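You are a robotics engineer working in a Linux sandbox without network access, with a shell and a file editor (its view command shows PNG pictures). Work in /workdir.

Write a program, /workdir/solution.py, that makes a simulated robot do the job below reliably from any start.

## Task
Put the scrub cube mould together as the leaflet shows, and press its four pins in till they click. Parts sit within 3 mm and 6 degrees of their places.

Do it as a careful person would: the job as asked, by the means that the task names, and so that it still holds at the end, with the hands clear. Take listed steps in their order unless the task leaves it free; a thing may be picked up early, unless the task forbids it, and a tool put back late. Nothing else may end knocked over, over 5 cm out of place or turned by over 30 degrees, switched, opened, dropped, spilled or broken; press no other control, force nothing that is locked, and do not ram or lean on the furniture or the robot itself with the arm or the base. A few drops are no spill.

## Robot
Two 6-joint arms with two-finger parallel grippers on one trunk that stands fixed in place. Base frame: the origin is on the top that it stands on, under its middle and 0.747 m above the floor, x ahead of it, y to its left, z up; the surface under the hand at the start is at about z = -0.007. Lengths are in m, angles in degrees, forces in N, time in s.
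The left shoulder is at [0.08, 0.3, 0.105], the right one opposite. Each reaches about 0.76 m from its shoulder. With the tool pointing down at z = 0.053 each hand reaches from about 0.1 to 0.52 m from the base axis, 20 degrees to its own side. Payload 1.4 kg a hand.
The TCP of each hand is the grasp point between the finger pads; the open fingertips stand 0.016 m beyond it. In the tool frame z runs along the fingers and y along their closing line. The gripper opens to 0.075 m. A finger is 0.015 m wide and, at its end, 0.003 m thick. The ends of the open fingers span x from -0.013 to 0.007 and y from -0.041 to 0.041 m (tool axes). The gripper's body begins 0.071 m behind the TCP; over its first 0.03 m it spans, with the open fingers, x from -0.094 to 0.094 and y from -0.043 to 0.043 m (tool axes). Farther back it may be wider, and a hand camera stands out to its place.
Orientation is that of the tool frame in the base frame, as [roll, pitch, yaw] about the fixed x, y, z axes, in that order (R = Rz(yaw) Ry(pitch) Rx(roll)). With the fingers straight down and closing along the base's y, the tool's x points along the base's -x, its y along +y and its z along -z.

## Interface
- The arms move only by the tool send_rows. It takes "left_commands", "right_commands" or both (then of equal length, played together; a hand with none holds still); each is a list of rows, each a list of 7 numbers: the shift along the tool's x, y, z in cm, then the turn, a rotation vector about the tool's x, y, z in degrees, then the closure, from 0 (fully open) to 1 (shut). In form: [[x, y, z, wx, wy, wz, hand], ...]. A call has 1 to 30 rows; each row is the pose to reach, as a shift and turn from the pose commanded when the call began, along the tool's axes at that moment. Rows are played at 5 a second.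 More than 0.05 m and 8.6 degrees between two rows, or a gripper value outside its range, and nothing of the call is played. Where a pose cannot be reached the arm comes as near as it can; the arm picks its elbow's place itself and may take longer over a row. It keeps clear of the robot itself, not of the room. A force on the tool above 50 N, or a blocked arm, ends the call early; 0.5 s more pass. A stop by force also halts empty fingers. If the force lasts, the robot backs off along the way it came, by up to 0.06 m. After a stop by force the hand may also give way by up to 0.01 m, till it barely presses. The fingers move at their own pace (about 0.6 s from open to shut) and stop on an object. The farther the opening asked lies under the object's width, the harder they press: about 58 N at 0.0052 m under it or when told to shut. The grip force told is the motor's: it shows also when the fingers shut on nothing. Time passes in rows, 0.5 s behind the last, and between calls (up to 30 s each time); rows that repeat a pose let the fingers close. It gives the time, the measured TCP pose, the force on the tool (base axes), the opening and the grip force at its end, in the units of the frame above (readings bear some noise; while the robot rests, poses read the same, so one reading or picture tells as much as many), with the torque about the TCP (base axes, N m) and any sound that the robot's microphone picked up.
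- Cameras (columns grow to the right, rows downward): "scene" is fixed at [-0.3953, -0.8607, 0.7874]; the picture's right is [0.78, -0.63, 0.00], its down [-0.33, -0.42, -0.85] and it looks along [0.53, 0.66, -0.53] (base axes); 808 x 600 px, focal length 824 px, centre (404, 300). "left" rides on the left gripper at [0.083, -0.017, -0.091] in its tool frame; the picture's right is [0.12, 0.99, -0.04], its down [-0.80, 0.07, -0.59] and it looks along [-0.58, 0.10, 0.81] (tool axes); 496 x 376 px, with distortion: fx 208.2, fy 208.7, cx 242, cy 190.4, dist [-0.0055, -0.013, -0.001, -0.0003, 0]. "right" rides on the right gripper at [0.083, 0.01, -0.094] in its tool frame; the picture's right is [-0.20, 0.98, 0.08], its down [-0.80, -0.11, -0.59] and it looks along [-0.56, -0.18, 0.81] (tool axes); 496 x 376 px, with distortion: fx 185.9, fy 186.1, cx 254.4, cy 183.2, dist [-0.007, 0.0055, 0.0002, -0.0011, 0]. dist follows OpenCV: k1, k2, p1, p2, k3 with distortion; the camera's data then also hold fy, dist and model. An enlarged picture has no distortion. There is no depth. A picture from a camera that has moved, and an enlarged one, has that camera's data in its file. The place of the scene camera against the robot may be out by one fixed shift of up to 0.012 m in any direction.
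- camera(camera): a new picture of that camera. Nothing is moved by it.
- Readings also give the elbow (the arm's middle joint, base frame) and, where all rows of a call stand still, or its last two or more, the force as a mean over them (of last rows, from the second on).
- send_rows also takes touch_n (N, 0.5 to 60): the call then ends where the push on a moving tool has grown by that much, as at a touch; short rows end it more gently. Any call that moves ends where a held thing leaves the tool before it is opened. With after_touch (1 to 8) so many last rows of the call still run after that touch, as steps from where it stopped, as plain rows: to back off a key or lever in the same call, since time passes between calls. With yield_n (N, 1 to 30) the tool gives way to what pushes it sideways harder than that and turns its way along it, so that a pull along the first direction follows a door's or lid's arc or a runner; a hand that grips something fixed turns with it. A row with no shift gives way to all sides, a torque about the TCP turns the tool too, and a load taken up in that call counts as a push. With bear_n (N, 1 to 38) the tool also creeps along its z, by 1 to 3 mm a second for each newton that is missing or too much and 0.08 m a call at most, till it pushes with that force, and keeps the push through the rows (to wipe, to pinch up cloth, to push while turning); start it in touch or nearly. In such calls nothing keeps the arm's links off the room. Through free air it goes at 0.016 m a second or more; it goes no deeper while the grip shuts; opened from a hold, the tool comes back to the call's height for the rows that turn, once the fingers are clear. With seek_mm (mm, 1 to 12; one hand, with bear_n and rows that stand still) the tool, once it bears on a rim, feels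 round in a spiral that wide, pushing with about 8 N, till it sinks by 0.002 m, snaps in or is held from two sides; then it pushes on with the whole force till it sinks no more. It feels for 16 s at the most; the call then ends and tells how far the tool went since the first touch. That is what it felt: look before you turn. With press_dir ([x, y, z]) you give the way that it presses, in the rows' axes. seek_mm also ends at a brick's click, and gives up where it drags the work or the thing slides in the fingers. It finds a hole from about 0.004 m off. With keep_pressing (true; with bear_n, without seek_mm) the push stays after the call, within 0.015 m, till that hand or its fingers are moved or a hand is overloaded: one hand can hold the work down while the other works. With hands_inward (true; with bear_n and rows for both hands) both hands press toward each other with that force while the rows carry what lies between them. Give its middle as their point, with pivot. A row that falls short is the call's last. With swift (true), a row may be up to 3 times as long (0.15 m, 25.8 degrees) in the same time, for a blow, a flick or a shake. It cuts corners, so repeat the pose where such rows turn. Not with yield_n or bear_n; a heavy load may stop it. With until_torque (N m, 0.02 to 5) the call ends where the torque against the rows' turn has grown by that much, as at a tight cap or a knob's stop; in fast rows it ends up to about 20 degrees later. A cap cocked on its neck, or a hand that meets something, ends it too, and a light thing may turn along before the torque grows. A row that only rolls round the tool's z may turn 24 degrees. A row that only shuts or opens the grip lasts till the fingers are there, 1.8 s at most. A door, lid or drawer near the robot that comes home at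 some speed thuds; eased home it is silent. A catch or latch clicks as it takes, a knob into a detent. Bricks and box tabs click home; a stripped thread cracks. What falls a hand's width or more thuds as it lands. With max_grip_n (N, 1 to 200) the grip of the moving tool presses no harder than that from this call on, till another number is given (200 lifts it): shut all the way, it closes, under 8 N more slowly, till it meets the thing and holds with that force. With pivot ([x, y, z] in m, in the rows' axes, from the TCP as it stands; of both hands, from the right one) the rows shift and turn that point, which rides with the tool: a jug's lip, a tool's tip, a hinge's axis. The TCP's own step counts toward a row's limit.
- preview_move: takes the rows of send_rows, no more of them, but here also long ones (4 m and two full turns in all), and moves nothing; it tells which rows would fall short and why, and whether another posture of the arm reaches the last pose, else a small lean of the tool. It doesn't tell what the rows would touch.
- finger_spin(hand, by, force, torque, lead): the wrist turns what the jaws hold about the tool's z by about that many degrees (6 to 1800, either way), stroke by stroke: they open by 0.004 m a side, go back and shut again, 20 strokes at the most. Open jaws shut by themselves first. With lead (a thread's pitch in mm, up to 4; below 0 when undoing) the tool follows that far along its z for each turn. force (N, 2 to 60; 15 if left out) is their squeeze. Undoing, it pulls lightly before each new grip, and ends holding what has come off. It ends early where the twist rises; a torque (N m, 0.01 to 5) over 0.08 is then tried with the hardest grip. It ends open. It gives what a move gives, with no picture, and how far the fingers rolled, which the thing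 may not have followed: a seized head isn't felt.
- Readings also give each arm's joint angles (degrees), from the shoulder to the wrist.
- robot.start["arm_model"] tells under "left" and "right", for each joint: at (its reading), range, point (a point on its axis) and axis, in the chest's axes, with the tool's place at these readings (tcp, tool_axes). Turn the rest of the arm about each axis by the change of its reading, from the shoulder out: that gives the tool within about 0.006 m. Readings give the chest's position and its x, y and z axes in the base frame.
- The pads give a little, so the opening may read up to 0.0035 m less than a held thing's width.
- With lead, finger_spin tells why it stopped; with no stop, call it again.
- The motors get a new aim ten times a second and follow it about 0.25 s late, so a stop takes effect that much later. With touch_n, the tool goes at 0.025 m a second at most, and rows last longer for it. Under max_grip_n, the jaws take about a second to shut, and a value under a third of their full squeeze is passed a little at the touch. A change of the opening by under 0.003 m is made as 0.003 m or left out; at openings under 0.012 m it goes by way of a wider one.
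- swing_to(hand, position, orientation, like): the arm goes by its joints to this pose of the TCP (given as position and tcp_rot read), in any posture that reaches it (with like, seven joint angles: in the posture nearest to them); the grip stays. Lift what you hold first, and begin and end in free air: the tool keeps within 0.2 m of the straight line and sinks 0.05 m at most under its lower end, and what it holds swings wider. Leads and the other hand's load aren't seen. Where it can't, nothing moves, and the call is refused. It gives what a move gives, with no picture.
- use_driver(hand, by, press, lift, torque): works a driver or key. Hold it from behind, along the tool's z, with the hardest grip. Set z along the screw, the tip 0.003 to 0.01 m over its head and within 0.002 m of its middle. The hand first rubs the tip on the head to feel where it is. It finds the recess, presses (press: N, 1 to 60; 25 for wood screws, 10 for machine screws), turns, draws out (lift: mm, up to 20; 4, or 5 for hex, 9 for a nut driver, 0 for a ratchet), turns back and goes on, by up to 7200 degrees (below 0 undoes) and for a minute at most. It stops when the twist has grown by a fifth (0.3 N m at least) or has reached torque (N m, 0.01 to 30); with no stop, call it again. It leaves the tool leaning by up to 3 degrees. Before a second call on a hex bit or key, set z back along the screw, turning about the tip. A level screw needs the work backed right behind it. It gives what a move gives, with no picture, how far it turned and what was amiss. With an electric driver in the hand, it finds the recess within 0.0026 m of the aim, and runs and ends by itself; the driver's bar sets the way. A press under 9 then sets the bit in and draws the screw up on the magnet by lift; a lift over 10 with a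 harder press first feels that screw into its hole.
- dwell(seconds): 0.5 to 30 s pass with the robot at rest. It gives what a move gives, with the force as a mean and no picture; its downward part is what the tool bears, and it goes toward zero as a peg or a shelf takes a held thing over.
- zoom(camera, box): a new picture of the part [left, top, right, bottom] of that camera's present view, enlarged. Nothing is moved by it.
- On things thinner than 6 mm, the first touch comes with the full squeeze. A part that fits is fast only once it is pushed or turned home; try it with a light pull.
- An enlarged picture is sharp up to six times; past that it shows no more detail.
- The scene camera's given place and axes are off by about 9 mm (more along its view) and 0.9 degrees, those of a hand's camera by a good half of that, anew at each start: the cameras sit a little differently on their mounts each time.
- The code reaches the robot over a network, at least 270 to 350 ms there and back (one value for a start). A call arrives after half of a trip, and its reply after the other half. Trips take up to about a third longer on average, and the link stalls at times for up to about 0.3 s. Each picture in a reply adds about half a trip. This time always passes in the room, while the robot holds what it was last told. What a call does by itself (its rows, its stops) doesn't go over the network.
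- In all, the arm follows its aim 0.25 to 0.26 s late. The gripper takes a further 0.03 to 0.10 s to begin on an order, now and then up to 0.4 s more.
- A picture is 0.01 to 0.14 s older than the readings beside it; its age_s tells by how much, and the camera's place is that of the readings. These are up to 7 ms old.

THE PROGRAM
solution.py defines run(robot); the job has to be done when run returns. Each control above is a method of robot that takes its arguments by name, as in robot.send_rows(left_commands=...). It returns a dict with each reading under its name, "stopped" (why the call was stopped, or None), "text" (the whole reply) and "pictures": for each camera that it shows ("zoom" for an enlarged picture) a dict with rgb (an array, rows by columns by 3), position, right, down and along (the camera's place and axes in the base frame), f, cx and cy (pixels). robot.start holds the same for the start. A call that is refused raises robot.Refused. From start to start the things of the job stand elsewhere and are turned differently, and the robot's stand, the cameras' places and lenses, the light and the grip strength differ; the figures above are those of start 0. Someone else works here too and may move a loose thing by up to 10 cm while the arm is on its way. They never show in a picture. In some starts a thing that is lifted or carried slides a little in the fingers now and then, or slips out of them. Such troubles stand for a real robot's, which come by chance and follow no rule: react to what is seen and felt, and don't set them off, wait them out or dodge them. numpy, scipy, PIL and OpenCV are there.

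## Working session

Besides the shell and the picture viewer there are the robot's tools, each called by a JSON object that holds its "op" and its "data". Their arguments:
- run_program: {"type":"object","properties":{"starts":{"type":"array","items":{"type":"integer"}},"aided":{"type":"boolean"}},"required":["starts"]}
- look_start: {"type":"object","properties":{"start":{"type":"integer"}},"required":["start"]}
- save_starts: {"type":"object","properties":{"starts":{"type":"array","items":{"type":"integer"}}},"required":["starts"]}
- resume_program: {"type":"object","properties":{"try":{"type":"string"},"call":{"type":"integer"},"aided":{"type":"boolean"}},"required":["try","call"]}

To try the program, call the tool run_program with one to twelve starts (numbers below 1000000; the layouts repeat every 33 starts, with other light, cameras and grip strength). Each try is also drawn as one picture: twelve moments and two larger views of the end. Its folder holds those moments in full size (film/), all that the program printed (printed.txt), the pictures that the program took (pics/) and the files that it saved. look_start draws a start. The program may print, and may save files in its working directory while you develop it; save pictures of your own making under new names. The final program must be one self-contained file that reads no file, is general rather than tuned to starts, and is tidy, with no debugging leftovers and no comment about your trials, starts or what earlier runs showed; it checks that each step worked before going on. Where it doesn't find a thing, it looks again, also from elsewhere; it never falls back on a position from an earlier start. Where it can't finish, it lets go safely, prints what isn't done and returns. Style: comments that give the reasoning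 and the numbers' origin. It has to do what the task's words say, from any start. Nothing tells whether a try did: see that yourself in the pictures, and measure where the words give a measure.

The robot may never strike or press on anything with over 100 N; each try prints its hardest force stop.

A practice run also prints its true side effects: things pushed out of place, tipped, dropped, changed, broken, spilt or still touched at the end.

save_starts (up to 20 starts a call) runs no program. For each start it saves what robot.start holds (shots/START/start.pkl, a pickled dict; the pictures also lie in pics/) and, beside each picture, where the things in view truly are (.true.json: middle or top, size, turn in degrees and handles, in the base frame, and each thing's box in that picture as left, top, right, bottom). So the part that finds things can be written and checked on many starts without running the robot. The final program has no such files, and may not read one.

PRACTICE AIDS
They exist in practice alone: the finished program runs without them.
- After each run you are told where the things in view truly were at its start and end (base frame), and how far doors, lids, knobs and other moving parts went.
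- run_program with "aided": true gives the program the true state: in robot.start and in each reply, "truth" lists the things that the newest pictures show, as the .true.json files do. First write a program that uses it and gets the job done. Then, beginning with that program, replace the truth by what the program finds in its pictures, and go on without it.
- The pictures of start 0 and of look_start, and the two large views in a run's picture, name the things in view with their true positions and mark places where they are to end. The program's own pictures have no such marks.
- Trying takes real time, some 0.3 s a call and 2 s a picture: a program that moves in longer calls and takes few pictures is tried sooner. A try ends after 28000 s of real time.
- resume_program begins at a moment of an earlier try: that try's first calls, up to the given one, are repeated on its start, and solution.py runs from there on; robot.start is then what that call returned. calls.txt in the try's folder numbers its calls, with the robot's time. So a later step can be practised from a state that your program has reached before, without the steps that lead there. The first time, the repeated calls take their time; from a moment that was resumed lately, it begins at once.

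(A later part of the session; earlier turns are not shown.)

```bash
cd /workdir && cat src/g_bench.py
```

```text
# ---------------------------------------------------------------- the bench

PARKED = np.array([-75, -20, 100, 70, 90, 0]) * DEG  # either arm, swung out to its own side with the hand raised
TALLEST = 0.075  # nothing of the kit stands higher above the table


def facing(pose, like):
    """Of the two poses that look the same for a part with two like ends, the one nearer to another."""
    return pose if pose[:3, X] @ like[:3, X] > 0 else pose @ turn(Z, math.pi)


def tray_side(name):
    return LEFT if name == "pin" or PLATES[name][4] else RIGHT


class Bench:
    """The two arms, and what their cameras have told of the things on the table."""

    def __init__(self, robot):
        self.arms = [Arm(robot, "left"), Arm(robot, "right")]
        self.table, self.base, self.unit, self.shapes = 0.0, None, MM, {}
        self.built = []  # the mould so far, in the base's frame
        self.unchecked = False  # whether its last part has yet to be found home
        self.loose = []  # the parts seen elsewhere, in the robot's frame
        self.trays, self.tray_homes = {}, {}  # by side
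        self.handing = False  # whether both arms are at work, to hand a plate over
        self.random = np.random.default_rng(0)

    def mould(self):
        return [Part(shape, self.base @ pose) for shape, pose in self.built]

    def others(self, without=None):
        return [part for part in [*self.mould(), *self.loose, *self.trays.values()] if part is not without]

    def on_base(self, part):
        return np.all(np.abs(apply(inv(self.base), part.pose[:3, 3])[:2]) < np.array(BASE_HALF) * self.unit)

    def loose_parts(self, name):
        return [part for part in self.loose if part.shape.name == name]

    def forget(self, part):
        self.loose = [other for other in self.loose if other is not part]

    def other(self, arm):
        return self.arms[arm is self.arms[0]]

    def other_hand(self, arm):
        """In a handover, the other hand and then what it holds; at other times that is parked out of the way."""
        other = self.other(arm)
        load = [] if other.held is None else [Part(other.held, other.pose @ other.hold)]
        return [Part(hand_shape(), other.pose), *load] if self.handing else []

    def boxes(self, arm, without=None, high=False):
        """All that the arm has to keep clear of; with high, it stays above whatever may stand on the table."""
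        boxes = [*FIXTURES, (self.other(arm).shoulder, *TURRET), (self.other(arm).links(self.other(arm).joints)[1], *BOOM),
                 *[(each.shoulder, *FOOT) for each in self.arms],
                 (shift(), (-1, -1, -1), (1, 1, self.table + TALLEST * high))]
        return boxes + hulls_of(self.others(without))

    def arm_for(self, point):
        return self.arms[int(point[Y] < 0)]

    def park(self, arm):
        if np.abs(arm.joints - PARKED).max() > 10 * DEG:
            arm.follow(route(arm, PARKED, self.boxes(arm, high=True) + hulls_of(self.other_hand(arm))))

    def travel(self, arm, posture, high=False, opening=None):
        """Bring one arm to a posture, the other out of its way first."""
        if opening is not None:
            arm.opening = opening
        if not self.handing:
            self.park(self.other(arm))
        arm.follow(route(arm, posture, self.boxes(arm, high=high) + hulls_of(self.other_hand(arm))))

    def view(self, arm, target, distances, merit=lambda postures, sights: -sights[:, Z]):
        """Go to look at the target, as steeply as may be unless another merit is given."""
        postures, sights = viewpoints(arm, target, distances, self.boxes(arm, high=True) + hulls_of(self.other_hand(arm)))
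        self.travel(arm, postures[np.argmax(merit(postures, sights) - 0.01 * norm(postures - arm.joints))], high=True)

    def calibrate(self, arm, hint):
        """Look at the bare base from seven sides, to learn how this arm errs. Gives the base's pose and scale."""
        shape, targets = base_shape(1.0), itertools.cycle([hint, (0.29, 0.1, 0), (0.29, -0.1, 0), (0.29, 0.3, 0)])
        base, pictures, sightings, visited = None, [], [], []

        def novelty(postures, sights):
            return norm((postures[:, None] - visited) * (1, 1, 1, 1, 1, 0.5)).min(1) - 3 * sights[:, Z]

        for _ in range(20):
            try:
                if base is None:
                    self.view(arm, next(targets), [0.32])
                else:
                    self.view(arm, base[:3, 3], (0.24, 0.28, 0.32), novelty)
            except Setback:
                base = None
                continue
            picture = arm.look()
            pictures.append(picture)
            visited.append(arm.joints)
            base = find_base(picture, shape, BASE_HEIGHT * MM)
            if base is None:
                dbg("no base")
                continue
            base = facing(base, turn(Z, -90 * DEG))
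            sightings.append((arm.joints_for(arm.reading), inv(picture.pose) @ base))
            tips = find_fingertips(arm, pictures) if len(sightings) >= 7 else None
            if tips is None:
                continue
            fitted, scale, worst = calibrate(arm, sightings, tips, shift(*base[:2, 3], 0.014) @ turn(Z, yaw_of(base)))
            dbg("calib", arm.hand, fitted[:3, 3] / MM, round(yaw_of(fitted) / DEG, 1), "scale %.4f worst %.1f" % (scale, worst), arm.joint_errors / DEG)
            keep("calib", hand=arm.hand, base=fitted, scale=scale, je=arm.joint_errors, me=arm.mount_error, sightings=sightings, tips=tips)
            if worst < 7:
                # The base is white, which tells this camera's colour cast.
                spots = picture.project(apply(base, grid(np.linspace(-0.09, 0.09, 10), (-0.04, 0, 0.04), [0]).T))
                arm.gains, arm.calibrated = 215 / np.median(sample(picture.rgb, spots[picture.shows(spots)]), 0), True
                return fitted, scale
            # The sightings disagree, so the base has been moved between them.
            sightings = sightings[3:]
        raise Setback(f"the {arm.hand} camera doesn't find the base")

    def set_up(self):
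        left, right = self.arms
        by_right, right_scale = self.calibrate(right, (0.29, 0.05, 0))
        by_left, left_scale = self.calibrate(left, by_right[:3, 3])
        # Each arm's foot stands some millimetres from where it is said to; both are to tell of one frame.
        self.base = by_left
        if norm(gap(by_left, by_right)[:3]) < 0.035:
            self.base = nudged(by_left, gap(by_left, by_right) / 2)
            left.restand(self.base @ inv(by_left))
            right.restand(self.base @ inv(by_right))
        scale = (left_scale + right_scale) / 2
        self.unit, self.table = scale * MM, self.base[Z, 3] - BASE_HEIGHT * scale * MM
        self.shapes = {"pin": pin_shape(scale), **{name: plate_shape(name, scale) for name in PLATES}}
        self.built = [Part(base_shape(scale), np.eye(4))]

    def outlooks(self, side):
        """Yield pictures of the table from one place after another, beginning on this side of the base."""
        spots = grid(np.arange(TABLE[0][X], TABLE[1][X], 0.015), np.arange(TABLE[0][Y], TABLE[1][Y], 0.015), [self.table]).T
        # The trays stand about 0.27 m beside the base. A place grows less likely each time that a picture shows it.
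        distances = norm(spots[:, :2] - self.base[:2, 3] - (0, side * 0.27))
        odds = np.exp(-distances / 0.15) * np.where(distances < 0.15, 3, 1)

        def merit(postures, sights):
            shown = arm.would_see(postures, spots) @ odds
            return shown / (shown.max() + 1e-12) - sights[:, Z]

        for _ in range(16):
            target = spots[odds.argmax()] + self.random.normal(size=3) * (0.01, 0.01, 0)
            arm = self.arm_for(target)
            try:
                self.view(arm, target, (0.3, 0.33), merit)
            except Setback:
                odds[norm(spots - target) < 0.06] /= 5
                continue
            odds[arm.would_see(arm.joints, spots)] /= 5
            yield arm.look()

    def survey(self, wanted):
        """Look for standing plates until as many of each kind are known as wanted says."""
        found, parts, floor = [], [], self.table + TRAY[2] * self.unit
        self.loose = [part for part in self.loose if part.shape.name not in wanted]

        def scan(picture):
            """Note the plates of which both ends show, and give those of which that has yet to be."""
            seen = [sighting for name in wanted for sighting in find_plates(picture, self.shapes[name], floor, self.others())
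                    if not self.on_base(sighting[1])]
            found.extend((score, part) for score, part in seen if picture.shows(picture.project(beyond_ends(part, 0.005))).all())
            return [part for _, part in seen if not any(same_place(other.pose, part.pose) for _, other in found)]

        for picture in itertools.islice(self.outlooks(tray_side(next(iter(wanted)))), 6):
            if glimpsed := scan(picture):
                ends = np.concatenate([beyond_ends(part, 0.015) for part in glimpsed])
                arm = self.arm_for(ends.mean(0))
                with contextlib.suppress(Setback):
                    self.view(arm, ends.mean(0), (0.24, 0.28), lambda postures, sights: arm.would_see(postures, ends).mean(1) - sights[:, Z])
                    scan(arm.look())
            parts = []
            for _, part in sorted(found, key=lambda sighting: -sighting[0]):
                if not any(same_place(other.pose, part.pose) for other in parts):
                    parts.append(part)
            if all(sum(part.shape.name == name for part in parts) >= count for name, count in wanted.items()):
                break
        self.loose += parts

    def examine_plate(self, arm, shape, middle):
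        """Look from both its sides at a plate that has its middle near this pose, and give it as it lies."""
        points, pictures = apply(middle @ centred(shape).pose, shape.points[::25]), []
        for side in np.outer((-1, 1), unit(np.cross(middle[:3, X], (0, 0, 1)))):
            self.view(arm, middle[:3, 3], (0.2, 0.24, 0.28),
                      lambda postures, sights: np.minimum(sights @ side, 0.4) - sights[:, Z] + arm.would_see(postures, points).mean(1))
            pictures.append(arm.look())
        pose = find_fallen(pictures, shape, middle[Z, 3], self.others() + self.other_hand(arm)[:1])
        if pose is None:
            raise Setback(f"the {shape.name} can't be made out")
        return Part(shape, pose)

    def survey_fallen(self, name, count):
        """Look for plates that lie anyhow, first between their tray and the mould, until this many loose ones are known."""
        shape, outlooks = self.shapes[name], self.outlooks(tray_side(name) / 2)
        while len(self.loose_parts(name)) < count and (picture := next(outlooks, None)):
            for middle in fallen_guesses(picture, shape, self.table + 0.03, self.others())[:1]:
                with contextlib.suppress(Setback):
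                    self.loose.append(self.examine_plate(self.arm_for(middle[:3, 3]), shape, middle))

    def place_tray(self, side):
        """Most plates stand in the slots of their tray, so while all are there they tell where it is."""
        plates = [part for part in self.loose if part.shape.name in PLATES and tray_side(part.shape.name) == side]
        poses = sorted((facing(part.pose, turn(Z, -90 * DEG)) for part in plates), key=lambda pose: pose[X, 3])
        if len(poses) != len(TRAY_SLOTS[side]):
            return
        middles = [apply(pose, (0, -slot * self.unit, 0)) for pose, slot in zip(poses, TRAY_SLOTS[side])]
        pose = shift(*np.median(middles, 0)[:2], self.table) @ turn(Z, np.median([yaw_of(pose) for pose in poses]))
        self.trays[side], self.tray_homes[side] = Part(tray_shape(self.unit / MM, side), pose), pose[:3, 3].copy()
        if side == LEFT:
            # Till the pins have been looked for, the rack is taken to be full.
            racked = pose @ frame(origin=grid(RACK_HOLES, [RACK[0]], [RACK[3] + HEAD_HALF]).T * self.unit)
            self.loose = [part for part in self.loose if part.shape.name != "pin"] + [Part(self.shapes["pin"], pin) for pin in racked]

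    def see_tray(self, picture):
        """The left tray's pose by this picture, and the length of its outline that was found there."""
        tray, others = self.trays[LEFT], self.others(self.trays[LEFT])
        pose, share = fit_near([picture], [Part(tray.shape, np.eye(4))], tray.pose, (15, 15, 1.5, 0.3, 0.3, 5), 15, others)
        return pose, share * len(Outline(picture, tray.shape, pose, others).uv) * 2.5 * self.unit

    def find_mould(self):
        """Look where the mould is now."""
        x, y = self.base[:2, 3]
        for dx, dy in [(0, 0), (0, 0.08), (0, -0.08), (-0.06, 0), (0.06, 0)]:
            arm = min(self.arms, key=lambda arm: abs(arm.shoulder[Y, 3] - y - dy) + 0.3 * (arm.held is not None))
            try:
                self.view(arm, (x + dx, y + dy, self.table), (0.3, 0.33))
            except Setback:
                continue
            picture = arm.look()
            guesses = [self.base, *(facing(pose, self.base) for pose in base_guesses(picture, self.built[0].shape, self.base[Z, 3]))]
            for shape, seat in [part for part in self.built if part.shape.name in PLATES][-1:]:
                plates = find_plates(picture, shape, (self.base @ seat)[Z, 3], [], 0)
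                guesses += [facing(plate.pose, self.base @ seat) @ inv(seat) for _, plate in plates]
            fits = [fit([picture], self.built, guess, (8, 8, 3, 0.5, 0.5, 3), 8) for guess in guesses]
            pose, share = max(fits, key=lambda result: result[1])
            dbg("find mould", gap(self.base, pose) / np.repeat([MM, DEG], 3), np.array([f[1] for f in fits]))
            if share > 0.65:
                self.base = pose
                return
        raise Setback("the mould can't be found")

    def hidden_share(self, arm, points, sights):
        """For each direction of sight, the share of the points that known things hide."""
        eyes, ends = (points - 0.1 * sights[:, None]).reshape(-1, 3), np.tile(points, (len(sights), 1))
        hidden = [blocked(apply(inv(pose), eyes), apply(inv(pose), ends), np.array([box])) for pose, *box in self.boxes(arm)]
        return np.any(hidden, 0).reshape(len(sights), -1).mean(1)

    def examine_pins(self, near):
        """Look closely from two sides at what seems to be a pin, and note the pins that are there."""
        arm, pictures = self.arm_for(near), []
        patch = grid(*(near[:2, None] + np.linspace(-0.012, 0.012, 4)), [self.table + 0.012]).T

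        def merit(postures, sights):
            apart = sum(np.arccos(np.clip(sights @ unit(near - picture.pose[:3, 3]), math.cos(40 * DEG), 1)) for picture in pictures)
            return apart - sights[:, Z] - self.hidden_share(arm, patch, sights)

        for _ in range(2):
            self.view(arm, near, (0.2, 0.24, 0.28), merit)
            pictures.append(arm.look(near + grid(*[(-0.03, 0.03)] * 3).T))
        for pose in find_pins(pictures, self.shapes["pin"], near, self.table, [part for part in self.others() if part.shape.name != "pin"]):
            if np.all(norm(self.known_pins() - pose[:3, 3]) > 0.012):
                self.loose.append(Part(self.shapes["pin"], pose))

    def known_pins(self):
        return np.reshape([part.pose[:3, 3] for part in self.others() if part.shape.name == "pin"], (-1, 3))

    def survey_pins(self, count):
        """Look for pins until this many loose ones are known."""
        self.loose = [part for part in self.loose if part.shape.name != "pin"]
        for picture in self.outlooks(LEFT):
            # Half of its outline tells the tray's place to about 5 mm.
            (shape, known), (pose, length) = self.trays[LEFT], self.see_tray(picture)
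            if length > 0.45 and norm(apply(pose, shape.points) - apply(known, shape.points)).max() > 0.01:
                dbg("TRAY moved", gap(known, pose) / np.repeat([MM, DEG], 3))
                known[:] = shift(*pose[:2, 3], self.table) @ turn(Z, yaw_of(pose))
            for spot in red_spots(picture):
                eye, ray = picture.pose[:3, 3], picture.ray(spot)
                near = eye + ray * (self.table + 0.025 - eye[Z]) / min(ray[Z], -0.01)
                if on_table(near) and np.all(norm(np.cross(self.known_pins() - eye, ray)) > 0.014):
                    with contextlib.suppress(Setback):
                        self.examine_pins(near)
            if len(self.loose_parts("pin")) >= count:
                return
```

```bash
cd /workdir && cat src/f_find.py
```

```text
# ---------------------------------------------------------------- finding things

def base_guesses(picture, shape, height):
    """Poses at which the picture shows something like the base: a white square with four dark grooves."""
    pitch = 4 * MM
    white = picture.strength("white", 1.0)
    white = np.clip(white / np.percentile(white, 97), 0.5, 1)

    def respond(flat):
        flat, scores = np.nan_to_num(flat, nan=0.75), []
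        for size in (0.9, 1.0, 1.1):
            x, y = np.abs(np.meshgrid(*[np.arange(-35, 36) * pitch / shape.unit / size] * 2))
            beyond = np.maximum(x - BASE_HALF[0], y - BASE_HALF[1])
            grooves = (x < GROOVE_HALF_LENGTH) & np.any([np.abs(y - middle) < 5 for middle, _ in GROOVES], 0)
            top, border = (beyond < 0) & ~grooves, (beyond > 0) & (beyond < 14)
            pattern = 2 * top / top.sum() - border / border.sum() - grooves / grooves.sum()
            scores.append(cv2.filter2D(flat, -1, pattern.astype(np.float32), borderType=cv2.BORDER_REPLICATE))
        return np.max(scores, 0)

    return [pose for _, pose in sweep(picture, white, height, pitch, np.arange(-180, 0, 4) * DEG, respond, 0.1, 3)]


def find_base(picture, shape, height):
    """The pose of the bare base, wherever the picture shows it, or None."""
    for guess in base_guesses(picture, shape, height):
        pose, share = fit([picture], [(shape, np.eye(4))], guess, (10, 10, 30, 4, 4, 4), 14)
        pose, share = fit([picture], [(shape, np.eye(4))], pose, (10, 10, 30, 4, 4, 4), 7)
        if share > 0.82:
            return pose
    return None


def find_fingertips(arm, pictures):
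    """Where the point between the open fingertips lies in the hand's camera."""
    # The fingers stay dark while what lies behind them changes from picture to picture.
    picture = copy.copy(pictures[0])
    picture.rgb, picture.maps = np.max([other.rgb for other in pictures], 0), {}
    picture.pose, picture.hidden = arm.told_mount, 0 * picture.hidden
    guesses = shift(*grid(*[(-0.01, 0, 0.01)] * 3))
    pose, share = best_fit([picture], fingertips_shape(arm.width), guesses, (6, 6, 6, 0.01, 0.01, 0.01), 10)
    dbg("tips", pose[:3, 3] / MM, share)
    return apply(inv(arm.told_mount) @ pose, TIPS) if share > 0.75 else None


def calibrate(arm, sightings, tips, base):
    """Fit the arm's joint and camera errors, the base's pose and the kit's scale to sightings of the base.

    A sighting is a read posture and the pose that a base of scale 1 has in the camera; base is a first guess.
    Gives the base, the scale and the worst miss in standard deviations.
    """
    postures, seen = (np.array(values) for values in zip(*sightings))
    postures = postures + [arm.sag(posture) for posture in postures]
    # How far each may be out: the base's x, y, z and yaw, the scale, the joints' zeros, the camera's seat.
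    spreads = np.r_[0.05, 0.05, 0.01, 10 * DEG, 0.05, [0.8 * DEG] * 3, [2.5 * DEG] * 3, [5 * MM] * 3, [0.35 * DEG] * 3]

    def misses(x):
        x = x * spreads
        cameras = arm.pose_at(postures + x[5:11]) @ arm.told_mount @ motion(x[11:])
        found = cameras @ frame(seen[:, :3, :3], seen[:, :3, 3] * (1 + x[4]))
        base_misses = twist(inv(nudged(base, np.r_[x[:3], 0, 0, x[3]])) @ found) / np.repeat([0.8 * MM, 0.2 * DEG], 3)
        tip_misses = (apply(arm.told_mount @ motion(x[11:]), tips) - TIPS) / (0.3 * MM)
        return np.r_[base_misses.ravel(), tip_misses]

    x = least_squares(lambda x: np.r_[misses(x), x], np.zeros(len(spreads)), loss="soft_l1", f_scale=2.0).x
    worst, x = np.abs(misses(x)).max(), x * spreads
    arm.joint_errors, arm.mount_error = x[5:11], motion(x[11:])
    return nudged(base, np.r_[x[:3], 0, 0, x[3]]), 1 + x[4], worst


def find_bars(picture, shape, height, width):
    """Where the picture shows a bar of the plate's colour and length, at this height and of this width at most."""
    pitch = 1.25 * MM
    aside, length = round((width / 2 + 4 * MM) / pitch), round(2 * shape.half_length / pitch)

    def respond(flat):
        # What faces up catches the most light: it has more of the colour than both its sides, by much more than the
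        # tenth that the table's grain makes. What is hidden counts a little for it.
        ridge = (flat - np.maximum(np.roll(flat, aside, 0), np.roll(flat, -aside, 0))) / (flat + 15)
        return cv2.blur(np.nan_to_num(np.clip((ridge - 0.1) / 0.25, -0.3, 1), nan=0.2), (length, max(3, aside // 2)))

    return sweep(picture, picture.strength(shape.colour), height, pitch, np.arange(0, 180, 2) * DEG, respond, 0.5, 5)


def has_colour(picture, shape, pose):
    """Whether a plate at this pose shows its colour. Against the brightness, plates have 0.23 or more of it, wood 0.14 at most."""
    uv = picture.project(apply(pose, grid(np.linspace(-1, 1, 40) * shape.half_length, [0], [shape.height - 2 * MM]).T))
    coloured = sample(picture.strength(shape.colour), uv) > 0.16 * (sample(picture.rgb, uv).max(-1) + 10)
    return coloured[picture.shows(uv)].sum() > 0.4 * picture.shows(uv).sum()


def find_plates(picture, shape, floor, others, least=0.5):
    """The plates of this kind that stand on a floor at this height, as (how well they were seen, part)."""
    found = []
    for score, top in find_bars(picture, shape, floor + shape.height, shape.thickness):
        guess = top @ shift(z=-shape.height)
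        if norm(top[:3, 3] - picture.pose[:3, 3]) < SIGHT and not any(same_place(guess, part.pose) for _, part in found):
            pose, share = fit_standing(picture, shape, guess, [part for part in others if not same_place(guess, part.pose)])
            dbg("  plate", shape.name, pose[:3, 3] / MM, round(yaw_of(pose) / DEG, 1), "score %.2f share %.2f" % (score, share))
            if share > least and has_colour(picture, shape, pose):
                found.append((score + share, Part(shape, pose)))
    return found


def beyond_ends(part, margin):
    """The two points that lie this far beyond the ends of a plate's top edge."""
    return apply(part.pose, grid(np.array([-1, 1]) * (part.shape.half_length + margin), [0], [part.shape.height]).T)


STANDING_DOUBTS = (8, 4, 1.5, 0.2, 0.2, 2)


def fit_standing(picture, shape, guess, others, doubt=5 * MM):
    """Fit an upright plate. Its long edges match wherever it is slid along itself, so several places are tried."""

    def evidence(result):
        # Edge points that are found speak for a place, those missed against it; where both ends are hidden, the guess decides.
        pose, share = result
        return (share - 0.5) * len(Outline(picture, shape, pose, others).uv) - norm(gap(guess, pose)[:3]) / doubt

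    guesses = guess @ shift(x=np.arange(-24, 25, 8) * MM)
    return max((best_fit([picture], shape, [near], STANDING_DOUBTS, 6, others) for near in guesses), key=evidence)


def same_place(pose, other):
    """Whether two plates at these poses would stand in each other."""
    return np.all(np.abs(apply(inv(pose), other[:3, 3])[:2]) < (0.11, 0.009))


FALLEN_DOUBTS = (10, 10, 10, 12, 8, 8)


def centred(shape):
    """A plate in the frame of its middle, about which a fit turns it best."""
    return Part(shape, shift(z=-shape.height / 2))


def is_new(picture, shape, middle, others):
    """Whether a plate with its middle at this pose is mostly in the picture, and is none of the others."""
    known = [apply(part.pose, (0, 0, shape.height / 2)) for part in others if part.shape is shape]
    # In full view, about half of a shape's edge points show.
    shown = len(Outline(picture, shape, middle @ centred(shape).pose, others).uv) / len(shape.points)
    return shown > 0.2 and all(norm(apply(inv(middle), point) * (0.25, 1, 1)) > 0.015 for point in known)


def fallen_guesses(picture, shape, height, others):
    """Likely poses, the best first, for the middle of a plate that lies in any way at about this height."""
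    along, roll = grid(np.arange(-40, 41, 16) * MM, np.arange(0, 360, 45) * DEG)
    fits = []
    for _, bar in find_bars(picture, shape, height, 1.1 * shape.height):
        for step in np.outer((-0.025, 0, 0.025), unit(bar[:3, 3] - picture.pose[:3, 3])):
            guesses = frame(origin=step) @ bar @ shift(x=along) @ turn(X, roll)
            fits += [fit([picture], [centred(shape)], guess, FALLEN_DOUBTS, 10, others) for guess in guesses]
    return [pose for pose, share in sorted(fits, key=lambda result: -result[1]) if share > 0.5 and is_new(picture, shape, pose, others)]


def find_fallen(pictures, shape, height, others):
    """The pose of such a plate, or None. One picture can't tell a tilt toward the camera from one away; two can."""
    members, best = [centred(shape)], (None, 0.6)
    for pose in itertools.chain(*(fallen_guesses(picture, shape, height, others)[:20] for picture in pictures)):
        pose, _ = fit(pictures, members, pose, FALLEN_DOUBTS, 8, others)
        alone = [fit([picture], members, pose, FALLEN_DOUBTS, 3, others)[0] for picture in pictures]
        point, miss, shifted = crossing(pictures, [picture.project(seen[:3, 3]) for picture, seen in zip(pictures, alone)])
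        pose, share = fit(shifted, members, frame(pose[:3, :3], point), FALLEN_DOUBTS, 3, others)
        if miss < 4 * MM and all(is_new(picture, shape, pose, others) for picture in pictures):
            best = best_of([best, (pose @ members[0].pose, share)])
    dbg("  fallen", shape.name, "%.2f" % best[1], *(() if best[0] is None else (best[0][:3, 3] / MM, best[0][Z, :3])))
    return best[0]


def red_mask(picture):
    # Green and blue are under 0.4 of the red on a pin, be it crimson or orange, and over 0.65 on wood; this parts them at 0.5.
    red = cv2.GaussianBlur(picture.rgb[..., 0], (0, 0), 1.0)
    return np.uint8((picture.strength("red", 1.0) > 5 + 0.29 * red) & (picture.hidden == 0))


def red_spots(picture):
    """The middles, in pixels, of the red patches that are large enough to be heads of pins."""
    _, _, stats, middles = cv2.connectedComponentsWithStats(red_mask(picture))
    return middles[1:][stats[1:, cv2.CC_STAT_AREA] > (0.007 / 0.35 * picture.f) ** 2]


def crossing(pictures, spots):
    """The point nearest to the sight lines through these pixels, by how much they miss it, and the pictures shifted
    so that they don't: two camera places disagree by a millimetre or two, which is many pixels when enlarged."""
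    across = [np.eye(3) - np.outer(picture.ray(spot), picture.ray(spot)) for picture, spot in zip(pictures, spots)]
    point = np.linalg.solve(sum(across) + 1e-9 * np.eye(3), sum(a @ picture.pose[:3, 3] for a, picture in zip(across, pictures)))
    steps = [a @ (point - picture.pose[:3, 3]) for a, picture in zip(across, pictures)]
    pictures = [copy.copy(picture) for picture in pictures]
    for picture, step in zip(pictures, steps):
        picture.pose = frame(origin=step) @ picture.pose
    return point, norm(steps).max(), pictures


PIN_DOUBTS = (3, 3, 3, 25, 25, 0.01)


def find_pins(pictures, shape, near, table, others):
    """The poses of the pin nearest to this point and of those that touch it, in two pictures from different sides."""
    crossings = [crossing(pictures, spots) for spots in itertools.product(*map(red_spots, pictures))]
    crossings = [(norm(point[:2] - near[:2]) + 3 * miss, point, shifted) for point, miss, shifted in crossings
                 if miss < 6 * MM and 0 < point[Z] - table < 0.08]
    if not crossings:
        return []
    _, point, pictures = min(crossings, key=lambda choice: choice[0])
    # Heads that touch make one red patch, so lying pins are also tried all round its middle.
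    bearing, out, yaw, tilt = np.c_[[0, 0, 0, 0], grid([0], [0], range(0, 360, 60), [45]), grid([0], [0], range(0, 180, 30), [90]),
                                    grid(range(0, 360, 45), [0.013], range(0, 180, 30), [90])]
    guesses = frame(origin=point) @ turn(Z, bearing * DEG) @ shift(x=out) @ turn(Z, yaw * DEG) @ turn(Y, tilt * DEG)
    fits = [best_fit(pictures, shape, [guess], PIN_DOUBTS, 5, others) for guess in guesses]
    masks, pins = [red_mask(picture) for picture in pictures], []
    for pose, share in sorted(fits, key=lambda result: -result[1]):
        core = apply(pose, grid((-4, 4), (-4, 4), range(-12, 13, 4)).T * shape.unit)
        red = np.mean([sample(mask, picture.project(core)) for mask, picture in zip(masks, pictures)])
        if share > 0.2 and red > (0.8 if pins else 0.5) and all(norm(pose[:3, 3] - pin[:3, 3]) > 0.9 * shape.thickness for pin in pins):
            pose, share = settle_pin(pictures, shape, pose, table, others)
            if share > 0.5:
                pins.append(pose)
    return pins


def settle_pin(pictures, shape, pose, table, others):
    """Refine a rough fit of a pin's head, and find out at which end the shaft is."""
    alone = [best_fit([picture], shape, [pose], PIN_DOUBTS, 4, others)[0] for picture in pictures]
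    point, miss, pictures = crossing(pictures, [picture.project(seen[:3, 3]) for picture, seen in zip(pictures, alone)])
    pose, _ = best_fit(pictures, shape, [frame(pose[:3, :3], point)], PIN_DOUBTS, 3, others)
    ends = [best_fit(pictures, shape, [end], PIN_DOUBTS, 2, others) for end in (pose, pose @ turn(Y, math.pi))]
    evidence = [share + 0.3 * sum(shaft_contrast(picture, shape, end) for picture in pictures) for end, share in ends]
    if abs(pose[Z, Z]) > 0.75:
        # A steep pin stands on its tip if its head is high enough for that.
        evidence = [end[Z, Z] * (pose[Z, 3] - table - 0.026) for end, _ in ends]
    pose, share = ends[np.argmax(evidence)]
    pose[Z, 3] = max(pose[Z, 3], table + 0.4 * shape.thickness)
    dbg("  pin", pose[:3, 3] / MM, pose[:3, Z], np.array([e[1] for e in ends]), np.array(evidence), "miss %.1f" % (miss / MM))
    return unspun(pose), share


def unspun(pose):
    """A pin's pose, turned about the pin's axis till its y is level."""
    x, y, z = pose[:3, Z]
    return frame(origin=pose[:3, 3]) @ turn(Z, math.atan2(y, x)) @ turn(Y, math.atan2(math.hypot(x, y), z))


def shaft_contrast(picture, shape, pose):
    """How clearly a grey rod stands out from both its sides where this pin's shaft should be."""
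    line = apply(pose, np.outer(np.linspace(-21, -32, 8), (0, 0, shape.unit)))
    aside = unit(np.cross(pose[:3, Z], line[0] - picture.pose[:3, 3])) * shape.unit
    steps = np.add.outer((0, SHAFT_RADIUS + 1.5, -SHAFT_RADIUS - 1.5), np.arange(-2, 3))
    uv = picture.project(line + steps[..., None, None] * aside)
    middle, *sides = sample(cv2.GaussianBlur(picture.rgb, (0, 0), 1.2), uv)
    grey = np.ptp(middle, axis=-1) < 0.35 * middle.max(-1)
    # Blue is the colour in which the shaft outshines both the wood and its own shadow on the tray.
    contrast = np.min([middle[..., 2] - side[..., 2] for side in sides], 0) / (middle[..., 2] + 10)
    return np.mean(np.maximum(contrast, 0) * grey * picture.shows(uv).all(0), -1).max()
```

```bash
cd /workdir && cat src/h_plan.py src/j_job.py | head -c 29000
```

```text
# ---------------------------------------------------------------- choosing grips

LIFT = 0.05  # the straight way up from a grip or a seat: it takes a plate's foot above the others' tops
GAPE = 0.011  # by how much the open fingers are wider than the part
PINCH = shift(-1.5 * MM, 0, -10.5 * MM)  # a pin lies this near the fingers' ends, which keeps them off the table
# Merits are 0 at best; 1 is about the worth of a millimetre of room beside a finger.
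LAST_RESORT = -20


class Grips(NamedTuple):
    poses: np.ndarray  # of the tool, in the part's frame
    merits: np.ndarray
    width: float
    opening: float
    offset: np.ndarray = np.eye(4)  # of the open hand; the shutting fingers draw the part into line


class Move(NamedTuple):
    merit: float
    arm: Arm
    part: Part
    grip: np.ndarray
    kind: Grips  # None for a push
    goal: np.ndarray


def likenesses(shape):
    """The turns about its z after which a part looks as before."""
    return turn(Z, np.arange(0, 360, 10 if shape.name == "pin" else 180) * DEG)


def setting_grips(shape):
    """The grips with which a part can be set in: the best are in its middle and from straight above."""
    if shape.name == "pin":
        along, lean = grid((0, 5 * shape.unit), np.r_[-70:-44:4, -40:41:10, 46:71:4] * DEG)
        poses = shift(z=along) @ pointing_down(0, lean) @ PINCH
    else:
        # Cross parts are held between the long plates, where the tapering fingers can't go as deep.
        depth = 0.023 if PLATES[shape.name][4] else 0.016
        along, lean = grid(np.arange(-60, 61, 4) * shape.unit, np.arange(-40, 41, 10) * DEG)
        poses = shift(along, 0, shape.height - depth) @ pointing_down(0, lean) @ shift(z=-FINGERTIP)
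    return Grips(poses, -np.abs(along) / 0.02 - np.abs(lean) / (20 * DEG), shape.thickness, shape.thickness + GAPE)


def carrying_grips(shape):
    """The grips that only carry a lying pin: by its head or, where it lies against something, by its shaft or its ends."""
    along, lean, back = grid((0, -8, 8), np.r_[-135:-44:15, 45:136:15], (0, 2.5))
    head = Grips(shift(z=along * shape.unit) @ pointing_down(0, lean * DEG) @ PINCH @ shift(z=-back * MM),
                 -np.abs(along) / 10 - np.abs(np.abs(lean) - 90) / 20 - 1.5 * back, shape.thickness, shape.thickness + GAPE)
    # The fingers' slanting backs must lean away from the head.
    lean, width = np.r_[-140:-109:15, 60:136:15], 2 * SHAFT_RADIUS * shape.unit
    shaft = Grips(shift(z=-27 * shape.unit) @ pointing_down(0, lean * DEG) @ PINCH @ shift(z=-2 * MM),
                  -5 - np.abs(np.abs(lean) - 90) / 20, width, width + 0.009)
    top, tip, back = HEAD_HALF * shape.unit, PIN_TIP * shape.unit, shift(z=-2 * MM)
    ends = Grips(shift(z=(top + tip) / 2) @ turn(X, np.array([-90, 90]) * DEG) @ PINCH @ back, np.full(2, -7.0), top - tip, top - tip + GAPE)
    return [head, shaft, ends,
            *(grips._replace(merits=grips.merits - 3, offset=shift(y=side * 3 * MM)) for grips in (head, shaft) for side in (-1, 1)),
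            *(shaft._replace(merits=shaft.merits - 3, opening=0.024, offset=turn(Z, side * 30 * DEG)) for side in (-1, 1))]


def edge_grips(shape):
    """The grips across a lying plate, between its notches, with the fingertips about level with its lowest edge."""
    places = np.outer((-1, 1), (10, 28, 55, 70) if PLATES[shape.name][4] else (10, 28, 41, 54)).ravel()
    along, beyond, heading, lean, roll = grid(places, (-0.35 * shape.thickness / MM, 0, 3), (0, 180), range(-30, 31, 15), (-15, 0, 15))
    depth = (shape.thickness * np.cos(roll * DEG) + shape.height * np.sin(np.abs(roll) * DEG)) / 2 + beyond * MM
    poses = (shift(along * shape.unit, 0, shape.height / 2) @ turn(X, (90 + roll) * DEG) @ shift(z=-depth)
             @ pointing_down(heading * DEG, lean * DEG) @ shift(z=-FINGERTIP))
    merits = (beyond - 3) / 2 - np.abs(along) / 20 - np.abs(lean) / 10 - np.abs(roll) / 4
    return Grips(poses, merits, shape.height, shape.height + GAPE)


def clear_of(arm, shape, edge_grip):
    """For each likeness of a plate and each setting grip, whether it is clear of another hand that has this grip."""
    grips, hand = setting_grips(shape), hulls_of([Part(hand_shape(), edge_grip)])
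    return room_for_hand(arm, likenesses(shape)[:, None] @ grips.poses, grips.opening, hand) > 3 * MM


def way_up(poses):
    """The steepest way up on which the pads slide over what lies between them; straight back if they lie about level."""
    up = (0, 0, 1) - poses[..., :3, Y] * poses[..., Z, Y, None]
    return unit(np.where(up[..., Z:] > 0.15, up, -poses[..., :3, Z]))


def raised(poses, distance):
    return frame(origin=np.expand_dims(distance, -1) * way_up(poses)) @ poses


def shunned(arm, poses):
    """The merit that each tool pose loses for being near those at which the arm has failed."""
    apart = [inv(failure) @ poses for failure in arm.failures]
    return sum(12 * ((norm(a[..., :3, 3]) < 0.012) & (np.trace(a, 0, -2, -1) > 2 + 2 * math.cos(20 * DEG))) for a in apart)


def ease(arm, poses, opening, boxes, lift=LIFT):
    """For each tool pose, the merit of bringing the open hand straight down to it; -inf if that can't be done."""
    low, high = arm.joints_for(poses), arm.joints_for(raised(poses, lift))
    slack, room = np.minimum(arm.slack(low), arm.slack(high)), np.full(poses.shape[:-2], FAR)
    askew = np.abs(poses[..., Z, Y])
    good = (slack > SLACK) & (askew < math.sin(52 * DEG)) & (poses[..., Z, Z] < -0.3)
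    # Just above the grip, so that the nearness of the floor to the fingertips doesn't hide that of other things.
    for height, width in ((2.5 * MM, opening), (2.5 * MM, max(opening - GAPE, 0)), (lift / 4, opening), (lift, opening)):
        room[good] = np.minimum(room[good], clearances(arm, arm.joints_for(raised(poses[good], height)), width, boxes).min(1))
        good &= room > -4 * MM
    # Places are known only to some millimetres and the soft arms do no harm by a graze, so an overlap may be tried.
    cramp = np.interp(room / MM, (-4, -1, 1, 5), (2 * LAST_RESORT, LAST_RESORT, -4, 0))
    # An arm that is nearly stretched follows its commands badly.
    stretch = np.minimum(high[..., 2] / DEG - 50, 0) / 8
    return np.where(good, cramp + np.minimum(slack / DEG - 8, 0) / 3 + stretch - 5 * askew - shunned(arm, poses), -np.inf)


def easiest(arm, shape, poses, grips, opening, boxes):
    """For each grip, the best ease with a part at one of these poses or their likenesses, and that pose."""
    poses = (np.array(poses)[:, None] @ likenesses(shape)).reshape(-1, 4, 4)
    eases = ease(arm, poses[:, None] @ grips, opening, boxes)
    return eases.max(0), poses[eases.argmax(0)]


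# ---------------------------------------------------------------- the job

PATIENCE = 30  # steps spent on one part; one that fails counts for three


class Job(Hands):
    def seats(self, name):
        """Where the leaflet has the parts of this kind, in the base's frame."""
        if name == "pin":
            return shift(*(grid((-1, 1), (-1, 1)).T * HOLE * self.unit).T, (EAR[2] + HEAD_HALF + PIN_PROUD) * self.unit)
        if PLATES[name][4]:
            return [shift(0, y * self.unit, -GROOVE_DEPTH * self.unit) for y, width in GROOVES if 0 < width - PLATES[name][2] < 2]
        return [shift(x=x * self.unit) @ turn(Z, 90 * DEG) for x, width in UP_NOTCHES if 0 < width - PLATES[name][2] < 2]

    def open_seats(self, name):
        taken = [part.pose for part in self.built if part.shape.name == name]
        return [seat for seat in self.seats(name) if all(norm(seat[:2, 3] - pose[:2, 3]) > 0.01 for pose in taken)]

    def moves(self, parts, goals, grips):
        """For each goal that can be served, the best way to bring one of the parts there with one of these grips."""
        shape, best = parts[0].shape, {}
        for arm in (arm for arm in self.arms if arm.held is None):
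            picks = [easiest(arm, shape, [part.pose], grips.poses @ grips.offset, grips.opening,
                             self.boxes(arm, part) + hulls_of(self.other_hand(arm)[:1])) for part in parts]
            takes, starts = (np.array(values) for values in zip(*picks))
            takes += grips.merits
            usable = np.flatnonzero(takes.max(0) > -np.inf)
            for i, goal in enumerate(goals if len(usable) else ()):
                boxes = self.boxes(arm, parts[0] if len(parts) == 1 else None)
                puts, ends = easiest(arm, shape, [goal], grips.poses[usable], grips.width + GAPE, boxes)
                merits = takes[:, usable] + puts
                p, k = np.unravel_index(merits.argmax(), merits.shape)
                if merits.max() > (best[i].merit if i in best else -np.inf):
                    spin = inv(parts[p].pose) @ starts[p, usable[k]]
                    best[i] = Move(merits.max(), arm, parts[p], spin @ grips.poses[usable[k]], grips, ends[k] @ inv(spin))
        return best

    def lies(self, seats, without=None):
        """For each heading, a free place for a pin to lie on or beside the tray, and the merit of setting it in from there."""
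        shape, boxes = self.shapes["pin"], self.boxes(self.arms[0], without)
        x, y, yaw = grid((-178, -81, 0, 81), (-18, 24, 67), np.arange(0, 360, 15) * DEG)
        on_tray = np.abs(x) < TRAY[0]
        lies = (self.trays[LEFT].pose @ shift(x * self.unit, y * self.unit, (TRAY[2] * on_tray + HEAD_RADIUS) * self.unit) @ turn(Z, yaw)
                @ turn(Y, 90 * DEG) @ shift(z=-(PIN_TIP + HEAD_HALF) / 2 * self.unit))
        grips, merits = setting_grips(shape), np.full(len(lies), float(LAST_RESORT))
        for arm in self.arms:
            puts = grips.merits + easiest(arm, shape, seats, grips.poses, grips.opening, boxes)[0]
            slanting = np.isfinite(puts) & (grips.poses[:, Z, Z] > -0.72)
            tools = lies[:, None, None] @ turn(Z, np.array([[0], [math.pi]])) @ grips.poses[slanting]
            merits = np.maximum(merits, (ease(arm, tools, grips.opening, boxes) + puts[slanting]).max((1, 2), initial=-np.inf))
        axes = apply(lies, np.outer(np.linspace(PIN_TIP, HEAD_HALF, 6), (0, 0, self.unit)))
        for pose, low, high in boxes:
            if apply(pose, high)[Z] > self.table + 0.008:
                local = apply(inv(pose), axes)
                merits[norm(local - np.clip(local, low, high)).min(1) < 0.012] = -np.inf
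        best = merits.reshape(-1, 24).argmax(0) * 24 + np.arange(24)
        return lies[best], merits[best]

    def edge_moves(self, part, seats):
        """Yield ever better ways for one arm to take a plate by its edges, so that the other can set it in."""
        shape, best = part.shape, -np.inf
        grips, setting = edge_grips(shape), setting_grips(shape)
        for arm, other in itertools.permutations(self.arms):
            takes, starts = easiest(arm, shape, [part.pose], grips.poses, grips.opening, self.boxes(arm, part))
            puts = [setting.merits + easiest(other, shape, [seat], setting.poses, setting.opening, self.boxes(other, part))[0] for seat in seats]
            for take, start, grip in zip(takes + grips.merits, starts, grips.poses):
                merits = take + np.where(take > best and clear_of(other, shape, grip).any(0), puts, -np.inf).max(1)
                if merits.max() > best:
                    best = merits.max()
                    yield Move(best, arm, part, inv(part.pose) @ start @ grip, grips, seats[merits.argmax()])

    def shoves(self, part):
        """Yield the ways to push a fallen part along itself with the shut fingertips, to where it is easier to grip."""
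        shape, pin = part.shape, part.shape.name == "pin"
        ends = apply(part.pose, np.outer((PIN_TIP, HEAD_HALF), (0, 0, self.unit)) if pin else feet(shape) + (0, 0, shape.height / 2))
        heading, lean, roll = grid(range(0, 360, 15), range(-60, 61, 15), (-15, 0, 15)) * DEG

        def freedom(pose):
            return max(max(easiest(arm, shape, [pose], grips.poses, grips.opening, self.boxes(arm, part))[0] + grips.merits)
                       for arm in self.arms for grips in (carrying_grips(shape)[:3] if pin else [edge_grips(shape)]))

        before = freedom(part.pose)
        for (tail, nose), swerve, distance in itertools.product((ends, ends[::-1]), (0, -10, 10), (30, 60, 90, 120)):
            way = apply(turn(Z, swerve * DEG), unit((nose - tail) * (1, 1, 0)))
            steps = frame(origin=np.outer(np.arange(0, distance + 1, 5) * MM, way))
            # What is lower than a sixth of the part's thickness, it rides over. The table ends 0.31 m from the tray's middle.
            rooms = np.min(rooms_round(apply(steps, [nose]), shape.thickness / 3, self.boxes(self.arms[0], part)), 0)
            inward = min(norm(apply(steps[-1], nose) - pose[:3, 3]) for pose in (self.trays[LEFT].pose, self.base)) < 0.25
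            if rooms.min() < min(rooms[0], 0) - MM or pin and not inward or (self.trays[LEFT].pose[:3, 3] - self.tray_homes[LEFT]) @ way > 0.02:
                continue
            goal = steps[-1] @ part.pose
            after, start = freedom(goal), np.maximum(tail - 0.014 * way, (-1, -1, part.pose[Z, 3] if pin else -1))
            tools = shift(*start) @ pointing_down(heading, lean, roll) @ shift(z=-FINGERTIP)
            for arm in self.arms if after > before + 10 else ():
                merits = ease(arm, steps[::3, None] @ tools, 0, self.boxes(arm, part)).min(0) - np.abs(lean) / (20 * DEG)
                merit = LAST_RESORT + merits.max() + after - distance / 30 - abs(swerve) / 5
                if merit > -np.inf:
                    yield Move(merit, arm, part, inv(part.pose) @ tools[merits.argmax()], None, goal)

    def best_move(self, parts):
        """How best to pick up one of these like parts, to set it in or, failing that, to grip it anew; None if it can't be."""
        shape = parts[0].shape
        seats = self.base @ np.array(self.open_seats(shape.name))
        moves = list(self.moves(parts, seats, setting_grips(shape)).values())
        if good := [move for move in moves if move.merit > LAST_RESORT]:
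            # The seat that is hardest to serve gets the first choice of the parts.
            return min(good, key=lambda move: move.merit)
        for part in parts:
            if shape.name == "pin":
                lies, merits = self.lies(seats, part)
                moves += [move._replace(merit=move.merit + merits[i]) for grips in carrying_grips(shape)
                          for i, move in self.moves([part], lies, grips).items()]
            elif not self.handing:
                moves += self.edge_moves(part, seats)
        return max(moves, key=lambda move: move.merit, default=None)

    def take_one(self, *choices):
        """Pick up a part, from the first of these lists that has one that can be taken well; if none can, free one."""
        moves = []
        for parts in filter(None, choices):
            if all(move.merit <= LAST_RESORT for move in moves) and (move := self.best_move(parts)):
                moves.append(move)
        if all(move.merit <= LAST_RESORT for move in moves) and not self.handing and not self.unchecked:
            moves += [move for part in choices[-1] if part.pose[Z, Z] < UPRIGHT_COSINE for move in self.shoves(part)]
        if not moves:
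            raise Setback(f"no arm can take the {choices[-1][0].shape.name} from where it is")
        move = max(moves, key=lambda move: move.merit)
        (self.pick if move.kind else self.shove)(move)

    def fetch(self, name):
        if name not in self.known or not self.loose_parts(name):
            self.take_stock(name)
        parts = self.loose_parts(name)
        if not parts:
            raise Setback(f"no {name} is to be seen")
        if not any(self.count_in(part, 0.018) for part in parts):
            # What has fallen is in the way of the rest.
            self.take_one([part for part in parts if self.on_base(part) or name in PLATES and not self.stands(part)], parts)

    def count_in(self, part, tolerance):
        """Whether this is a pin in its hole. If so it counts as set in, as it may sit so tight that it would lift the mould."""
        for seat in self.open_seats("pin") if part.shape.name == "pin" and part.pose[Z, Z] > 0.9 else ():
            miss = gap(self.base @ seat, part.pose)
            if norm(miss[:2]) < tolerance and -0.02 < miss[Z] < tolerance:
                self.forget(part)
                self.built.append(Part(part.shape, seat))
                self.unchecked = True
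                return True
        return False

    def stands(self, plate):
        return plate.pose[Z, Z] > UPRIGHT_COSINE and plate.pose[Z, 3] < self.table + 0.01

    def offer(self, giver):
        """The posture in which this arm best holds its plate upright in the air, for the other to take; or None."""
        shape, taker, grips = giver.held, self.other(giver), setting_grips(giver.held)
        seats = self.base @ np.array(self.open_seats(shape.name))
        puts = grips.merits + easiest(taker, shape, seats, grips.poses, grips.opening, self.boxes(taker))[0]
        puts = np.where(clear_of(taker, shape, inv(giver.hold)), puts, -np.inf)
        leans = grips.poses[:, X, Z]
        chosen = np.isfinite(puts) & (puts >= np.where(leans[:, None] == leans, puts[:, None], -np.inf).max(-1))  # the best of each lean
        x, y, z, yaw, tilt = grid(np.arange(0.2, 0.41, 0.05), np.arange(-0.2, 0.21, 0.05), (0.1, 0.12), range(0, 360, 15), (-25, 0, 25))
        plates = shift(x, y, self.table + z) @ turn(Z, yaw * DEG) @ turn(X, tilt * DEG)
        tools = plates @ inv(giver.hold)
        postures = giver.joints_for(tools)
        good = np.flatnonzero(np.minimum(giver.slack(postures), giver.slack(giver.joints_for(raised(tools, LIFT)))) > 4 * SLACK)
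        good = good[clearances(giver, postures[good], FULL_OPENING, self.boxes(giver, high=True), load_of(giver)).min(1) > 0.01]
        takes = ease(taker, plates[good, None] @ (likenesses(shape)[:, None] @ grips.poses)[chosen], grips.opening, self.boxes(taker))
        # The more good grips the other arm has to choose from, the better.
        merits = np.log(np.exp(takes + puts[chosen]).sum(1) + 1e-99) - shunned(giver, tools[good])
        return postures[good[merits.argmax()]] if np.isfinite(takes).any() else None

    def hand_over(self, giver):
        """Pass a plate that is held by its edges to the other hand, which takes it by its faces."""
        shape, taker, posture = giver.held, self.other(giver), self.offer(giver)
        if posture is None:
            giver.failures.append(self.move.part.pose @ self.move.grip)
            self.put_back(giver)
            return
        giver.failures.append(giver.pose_at(posture))
        self.travel(giver, posture, high=True)
        check_grip(giver)
        self.handing = True
        dbg("OFFER", (giver.pose @ giver.hold)[:3, 3] / MM, round(yaw_of(giver.pose @ giver.hold) / DEG), giver.joints / DEG)
        self.take_one([self.examine_plate(taker, shape, giver.pose @ giver.hold @ inv(centred(shape).pose))])

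    def deliver(self, arm):
        """Set the held part into the mould; one that can't be, as it is held, is put down for a better grip."""
        pin = arm.held.name == "pin"
        self.glance_at_held(arm)
        seats = self.base @ np.array(self.open_seats(arm.held.name))
        merit, goal = self.easiest_goal(arm, seats, -4 * (norm(seats[:, :3, 3] - self.move.goal[:3, 3]) > 0.015))
        dbg("DELIVER", "%.1f" % merit)
        if merit > (1 if pin else 1.5) * LAST_RESORT:
            self.place(arm, inv(self.base) @ goal)
        elif pin:
            self.lay_down(arm, *self.lies(seats))
        else:
            self.put_back(arm)

    def bring_home(self, part):
        """See to it that the part set in last is all the way down."""
        pin = part.shape.name == "pin"
        if pin and not self.clicked():
            # Push fits take up to 32 N, and a quarter of the commanded force is lost to the joints' friction.
            self.press(apply(part.pose, (0, 0, HEAD_HALF * self.unit)), 44)
        seen, clicked = self.inspect(part), pin and self.clicked()
        if seen is None and not clicked:
            self.built, self.unchecked = self.built[:-1], False
            raise Setback(f"the {part.shape.name} isn't to be seen in its place")
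        if pin:
            if seen is not None and seen[Z, 3] + PIN_PROUD * self.unit > (4 if clicked else 1.5) * MM:
                self.forget_clicks()
                raise Setback("the pin hasn't gone home")
            part.pose[Z, 3] -= PIN_PROUD * self.unit
        elif apply(seen, feet(part.shape))[:, Z].max() > 3 * MM:
            # The plates fit loosely, so one that stands proud rests on something: it has to come out again.
            proud = Part(part.shape, self.base @ self.built.pop().pose @ seen)
            self.loose.append(proud)
            try:
                self.take_one([proud])
            finally:
                self.forget(proud)
                self.unchecked = all(arm.held is None for arm in self.arms)
                self.built += [part] * self.unchecked
        self.unchecked = False

    def take_stock(self, name):
        """Look for the missing parts of this kind and of the kind that shares its tray."""
        if name == "pin":
            self.survey_pins(len(self.open_seats(name)))
            self.known.add(name)
            return
        kinds = [kind for kind in PLATES if PLATES[kind][4] == PLATES[name][4]]
        self.survey({kind: len(self.open_seats(kind)) for kind in kinds})
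        self.place_tray(tray_side(name))
        if LEFT not in self.trays:
            raise Setback("not all of the long plates are to be seen")
        for part in self.loose_parts(name):
            # One picture may show a fallen plate as a standing one, so where a grip has failed, two are taken.
            if any(same_place(part.pose, tool) for arm in self.arms for tool in arm.failures):
                self.forget(part)
                with contextlib.suppress(Setback):
                    part = self.examine_plate(self.arm_for(part.pose[:3, 3]), part.shape, part.pose @ inv(centred(part.shape).pose))
                self.loose.append(part)
        for kind in kinds:
            self.survey_fallen(kind, len(self.open_seats(kind)))
        self.known.update(kinds)

    def recover(self):
        """After a setback: raise the hands, see what they hold, and trust no place before it has been seen again."""
        self.known = set()
        reply, stopped = self.arms[0].robot.dwell(seconds=0.5), any(arm.command is None for arm in self.arms)
        for arm in self.arms:
            arm.read(reply)
            if stopped:
                arm.anchor()
            arm.set_opening(arm.opening)
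            with contextlib.suppress(Setback):
                check_grip(arm)
            if arm.held is not None and self.count_in(Part(arm.held, arm.pose @ arm.hold), 0.006):
                self.let_go(arm)
            elif arm.pose[Z, 3] < self.table + TALLEST + FINGERTIP:
                self.withdraw(arm, arm.pose)
        self.part_hands()
        if self.built:
            self.find_mould()

    def next_step(self):
        """What the leaflet has next, as a function and its arguments; None when the mould is finished."""
        if not self.built:
            return (self.set_up,)
        if self.unchecked:
            return self.bring_home, self.built[-1]
        for arm in self.arms:
            if arm.held is not None:
                by_edges = arm.held.name in PLATES and abs(arm.hold[Y, Z]) > 0.7
                return self.hand_over if by_edges else self.deliver, arm
        return next(((self.fetch, name) for name in [*PLATES, "pin"] if self.open_seats(name)), None)

    def work(self):
        """Take step after step, and give up after too many without a further part going home."""
        patience, setback = PATIENCE, None
        while patience > 0:
            try:
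                if setback:
                    self.recover()
                save_state(self)
                step, home = self.next_step(), len(self.built) - self.unchecked
                if step is None:
                    return
                step[0](*step[1:])
                patience, setback = patience - 1, None
                if len(self.built) - self.unchecked > home:
                    patience = PATIENCE
                    for arm in self.arms:
                        arm.failures.clear()
            except (Setback, self.arms[0].robot.Refused) as error:
                dbg("SETBACK", error)
                patience, setback = patience - 3, error
        raise Setback(setback or "the part is handled again and again to no end")

    def leave(self):
        """Put what is still held back where such a part has been, and take the hands away."""
        with contextlib.suppress(Setback):
            self.part_hands()
        for arm in self.arms:
            if arm.held is not None:
                try:
                    self.put_back(arm)
                except Setback as setback:
                    print("The part in hand couldn't be put back:", setback)
        for arm in self.arms:
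            with contextlib.suppress(Setback):
                self.park(arm)

    def missing(self):
        home = [part.shape.name for part in self.built[:len(self.built) - self.unchecked]]
        counts = {name: len(self.seats(name)) - home.count(name) for name in [*PLATES, "pin"]}
        return ", ".join(f"{count} x {name}" for name, count in counts.items() if count)


def run(robot):
    job = Job(robot)
    try:
        job.work()
        print("Done: the mould is together and its four pins are home.")
    except (Setback, robot.Refused) as setback:
        print(f"Not done, as {setback}. Not in place: {job.missing()}.")
    job.leave()
```

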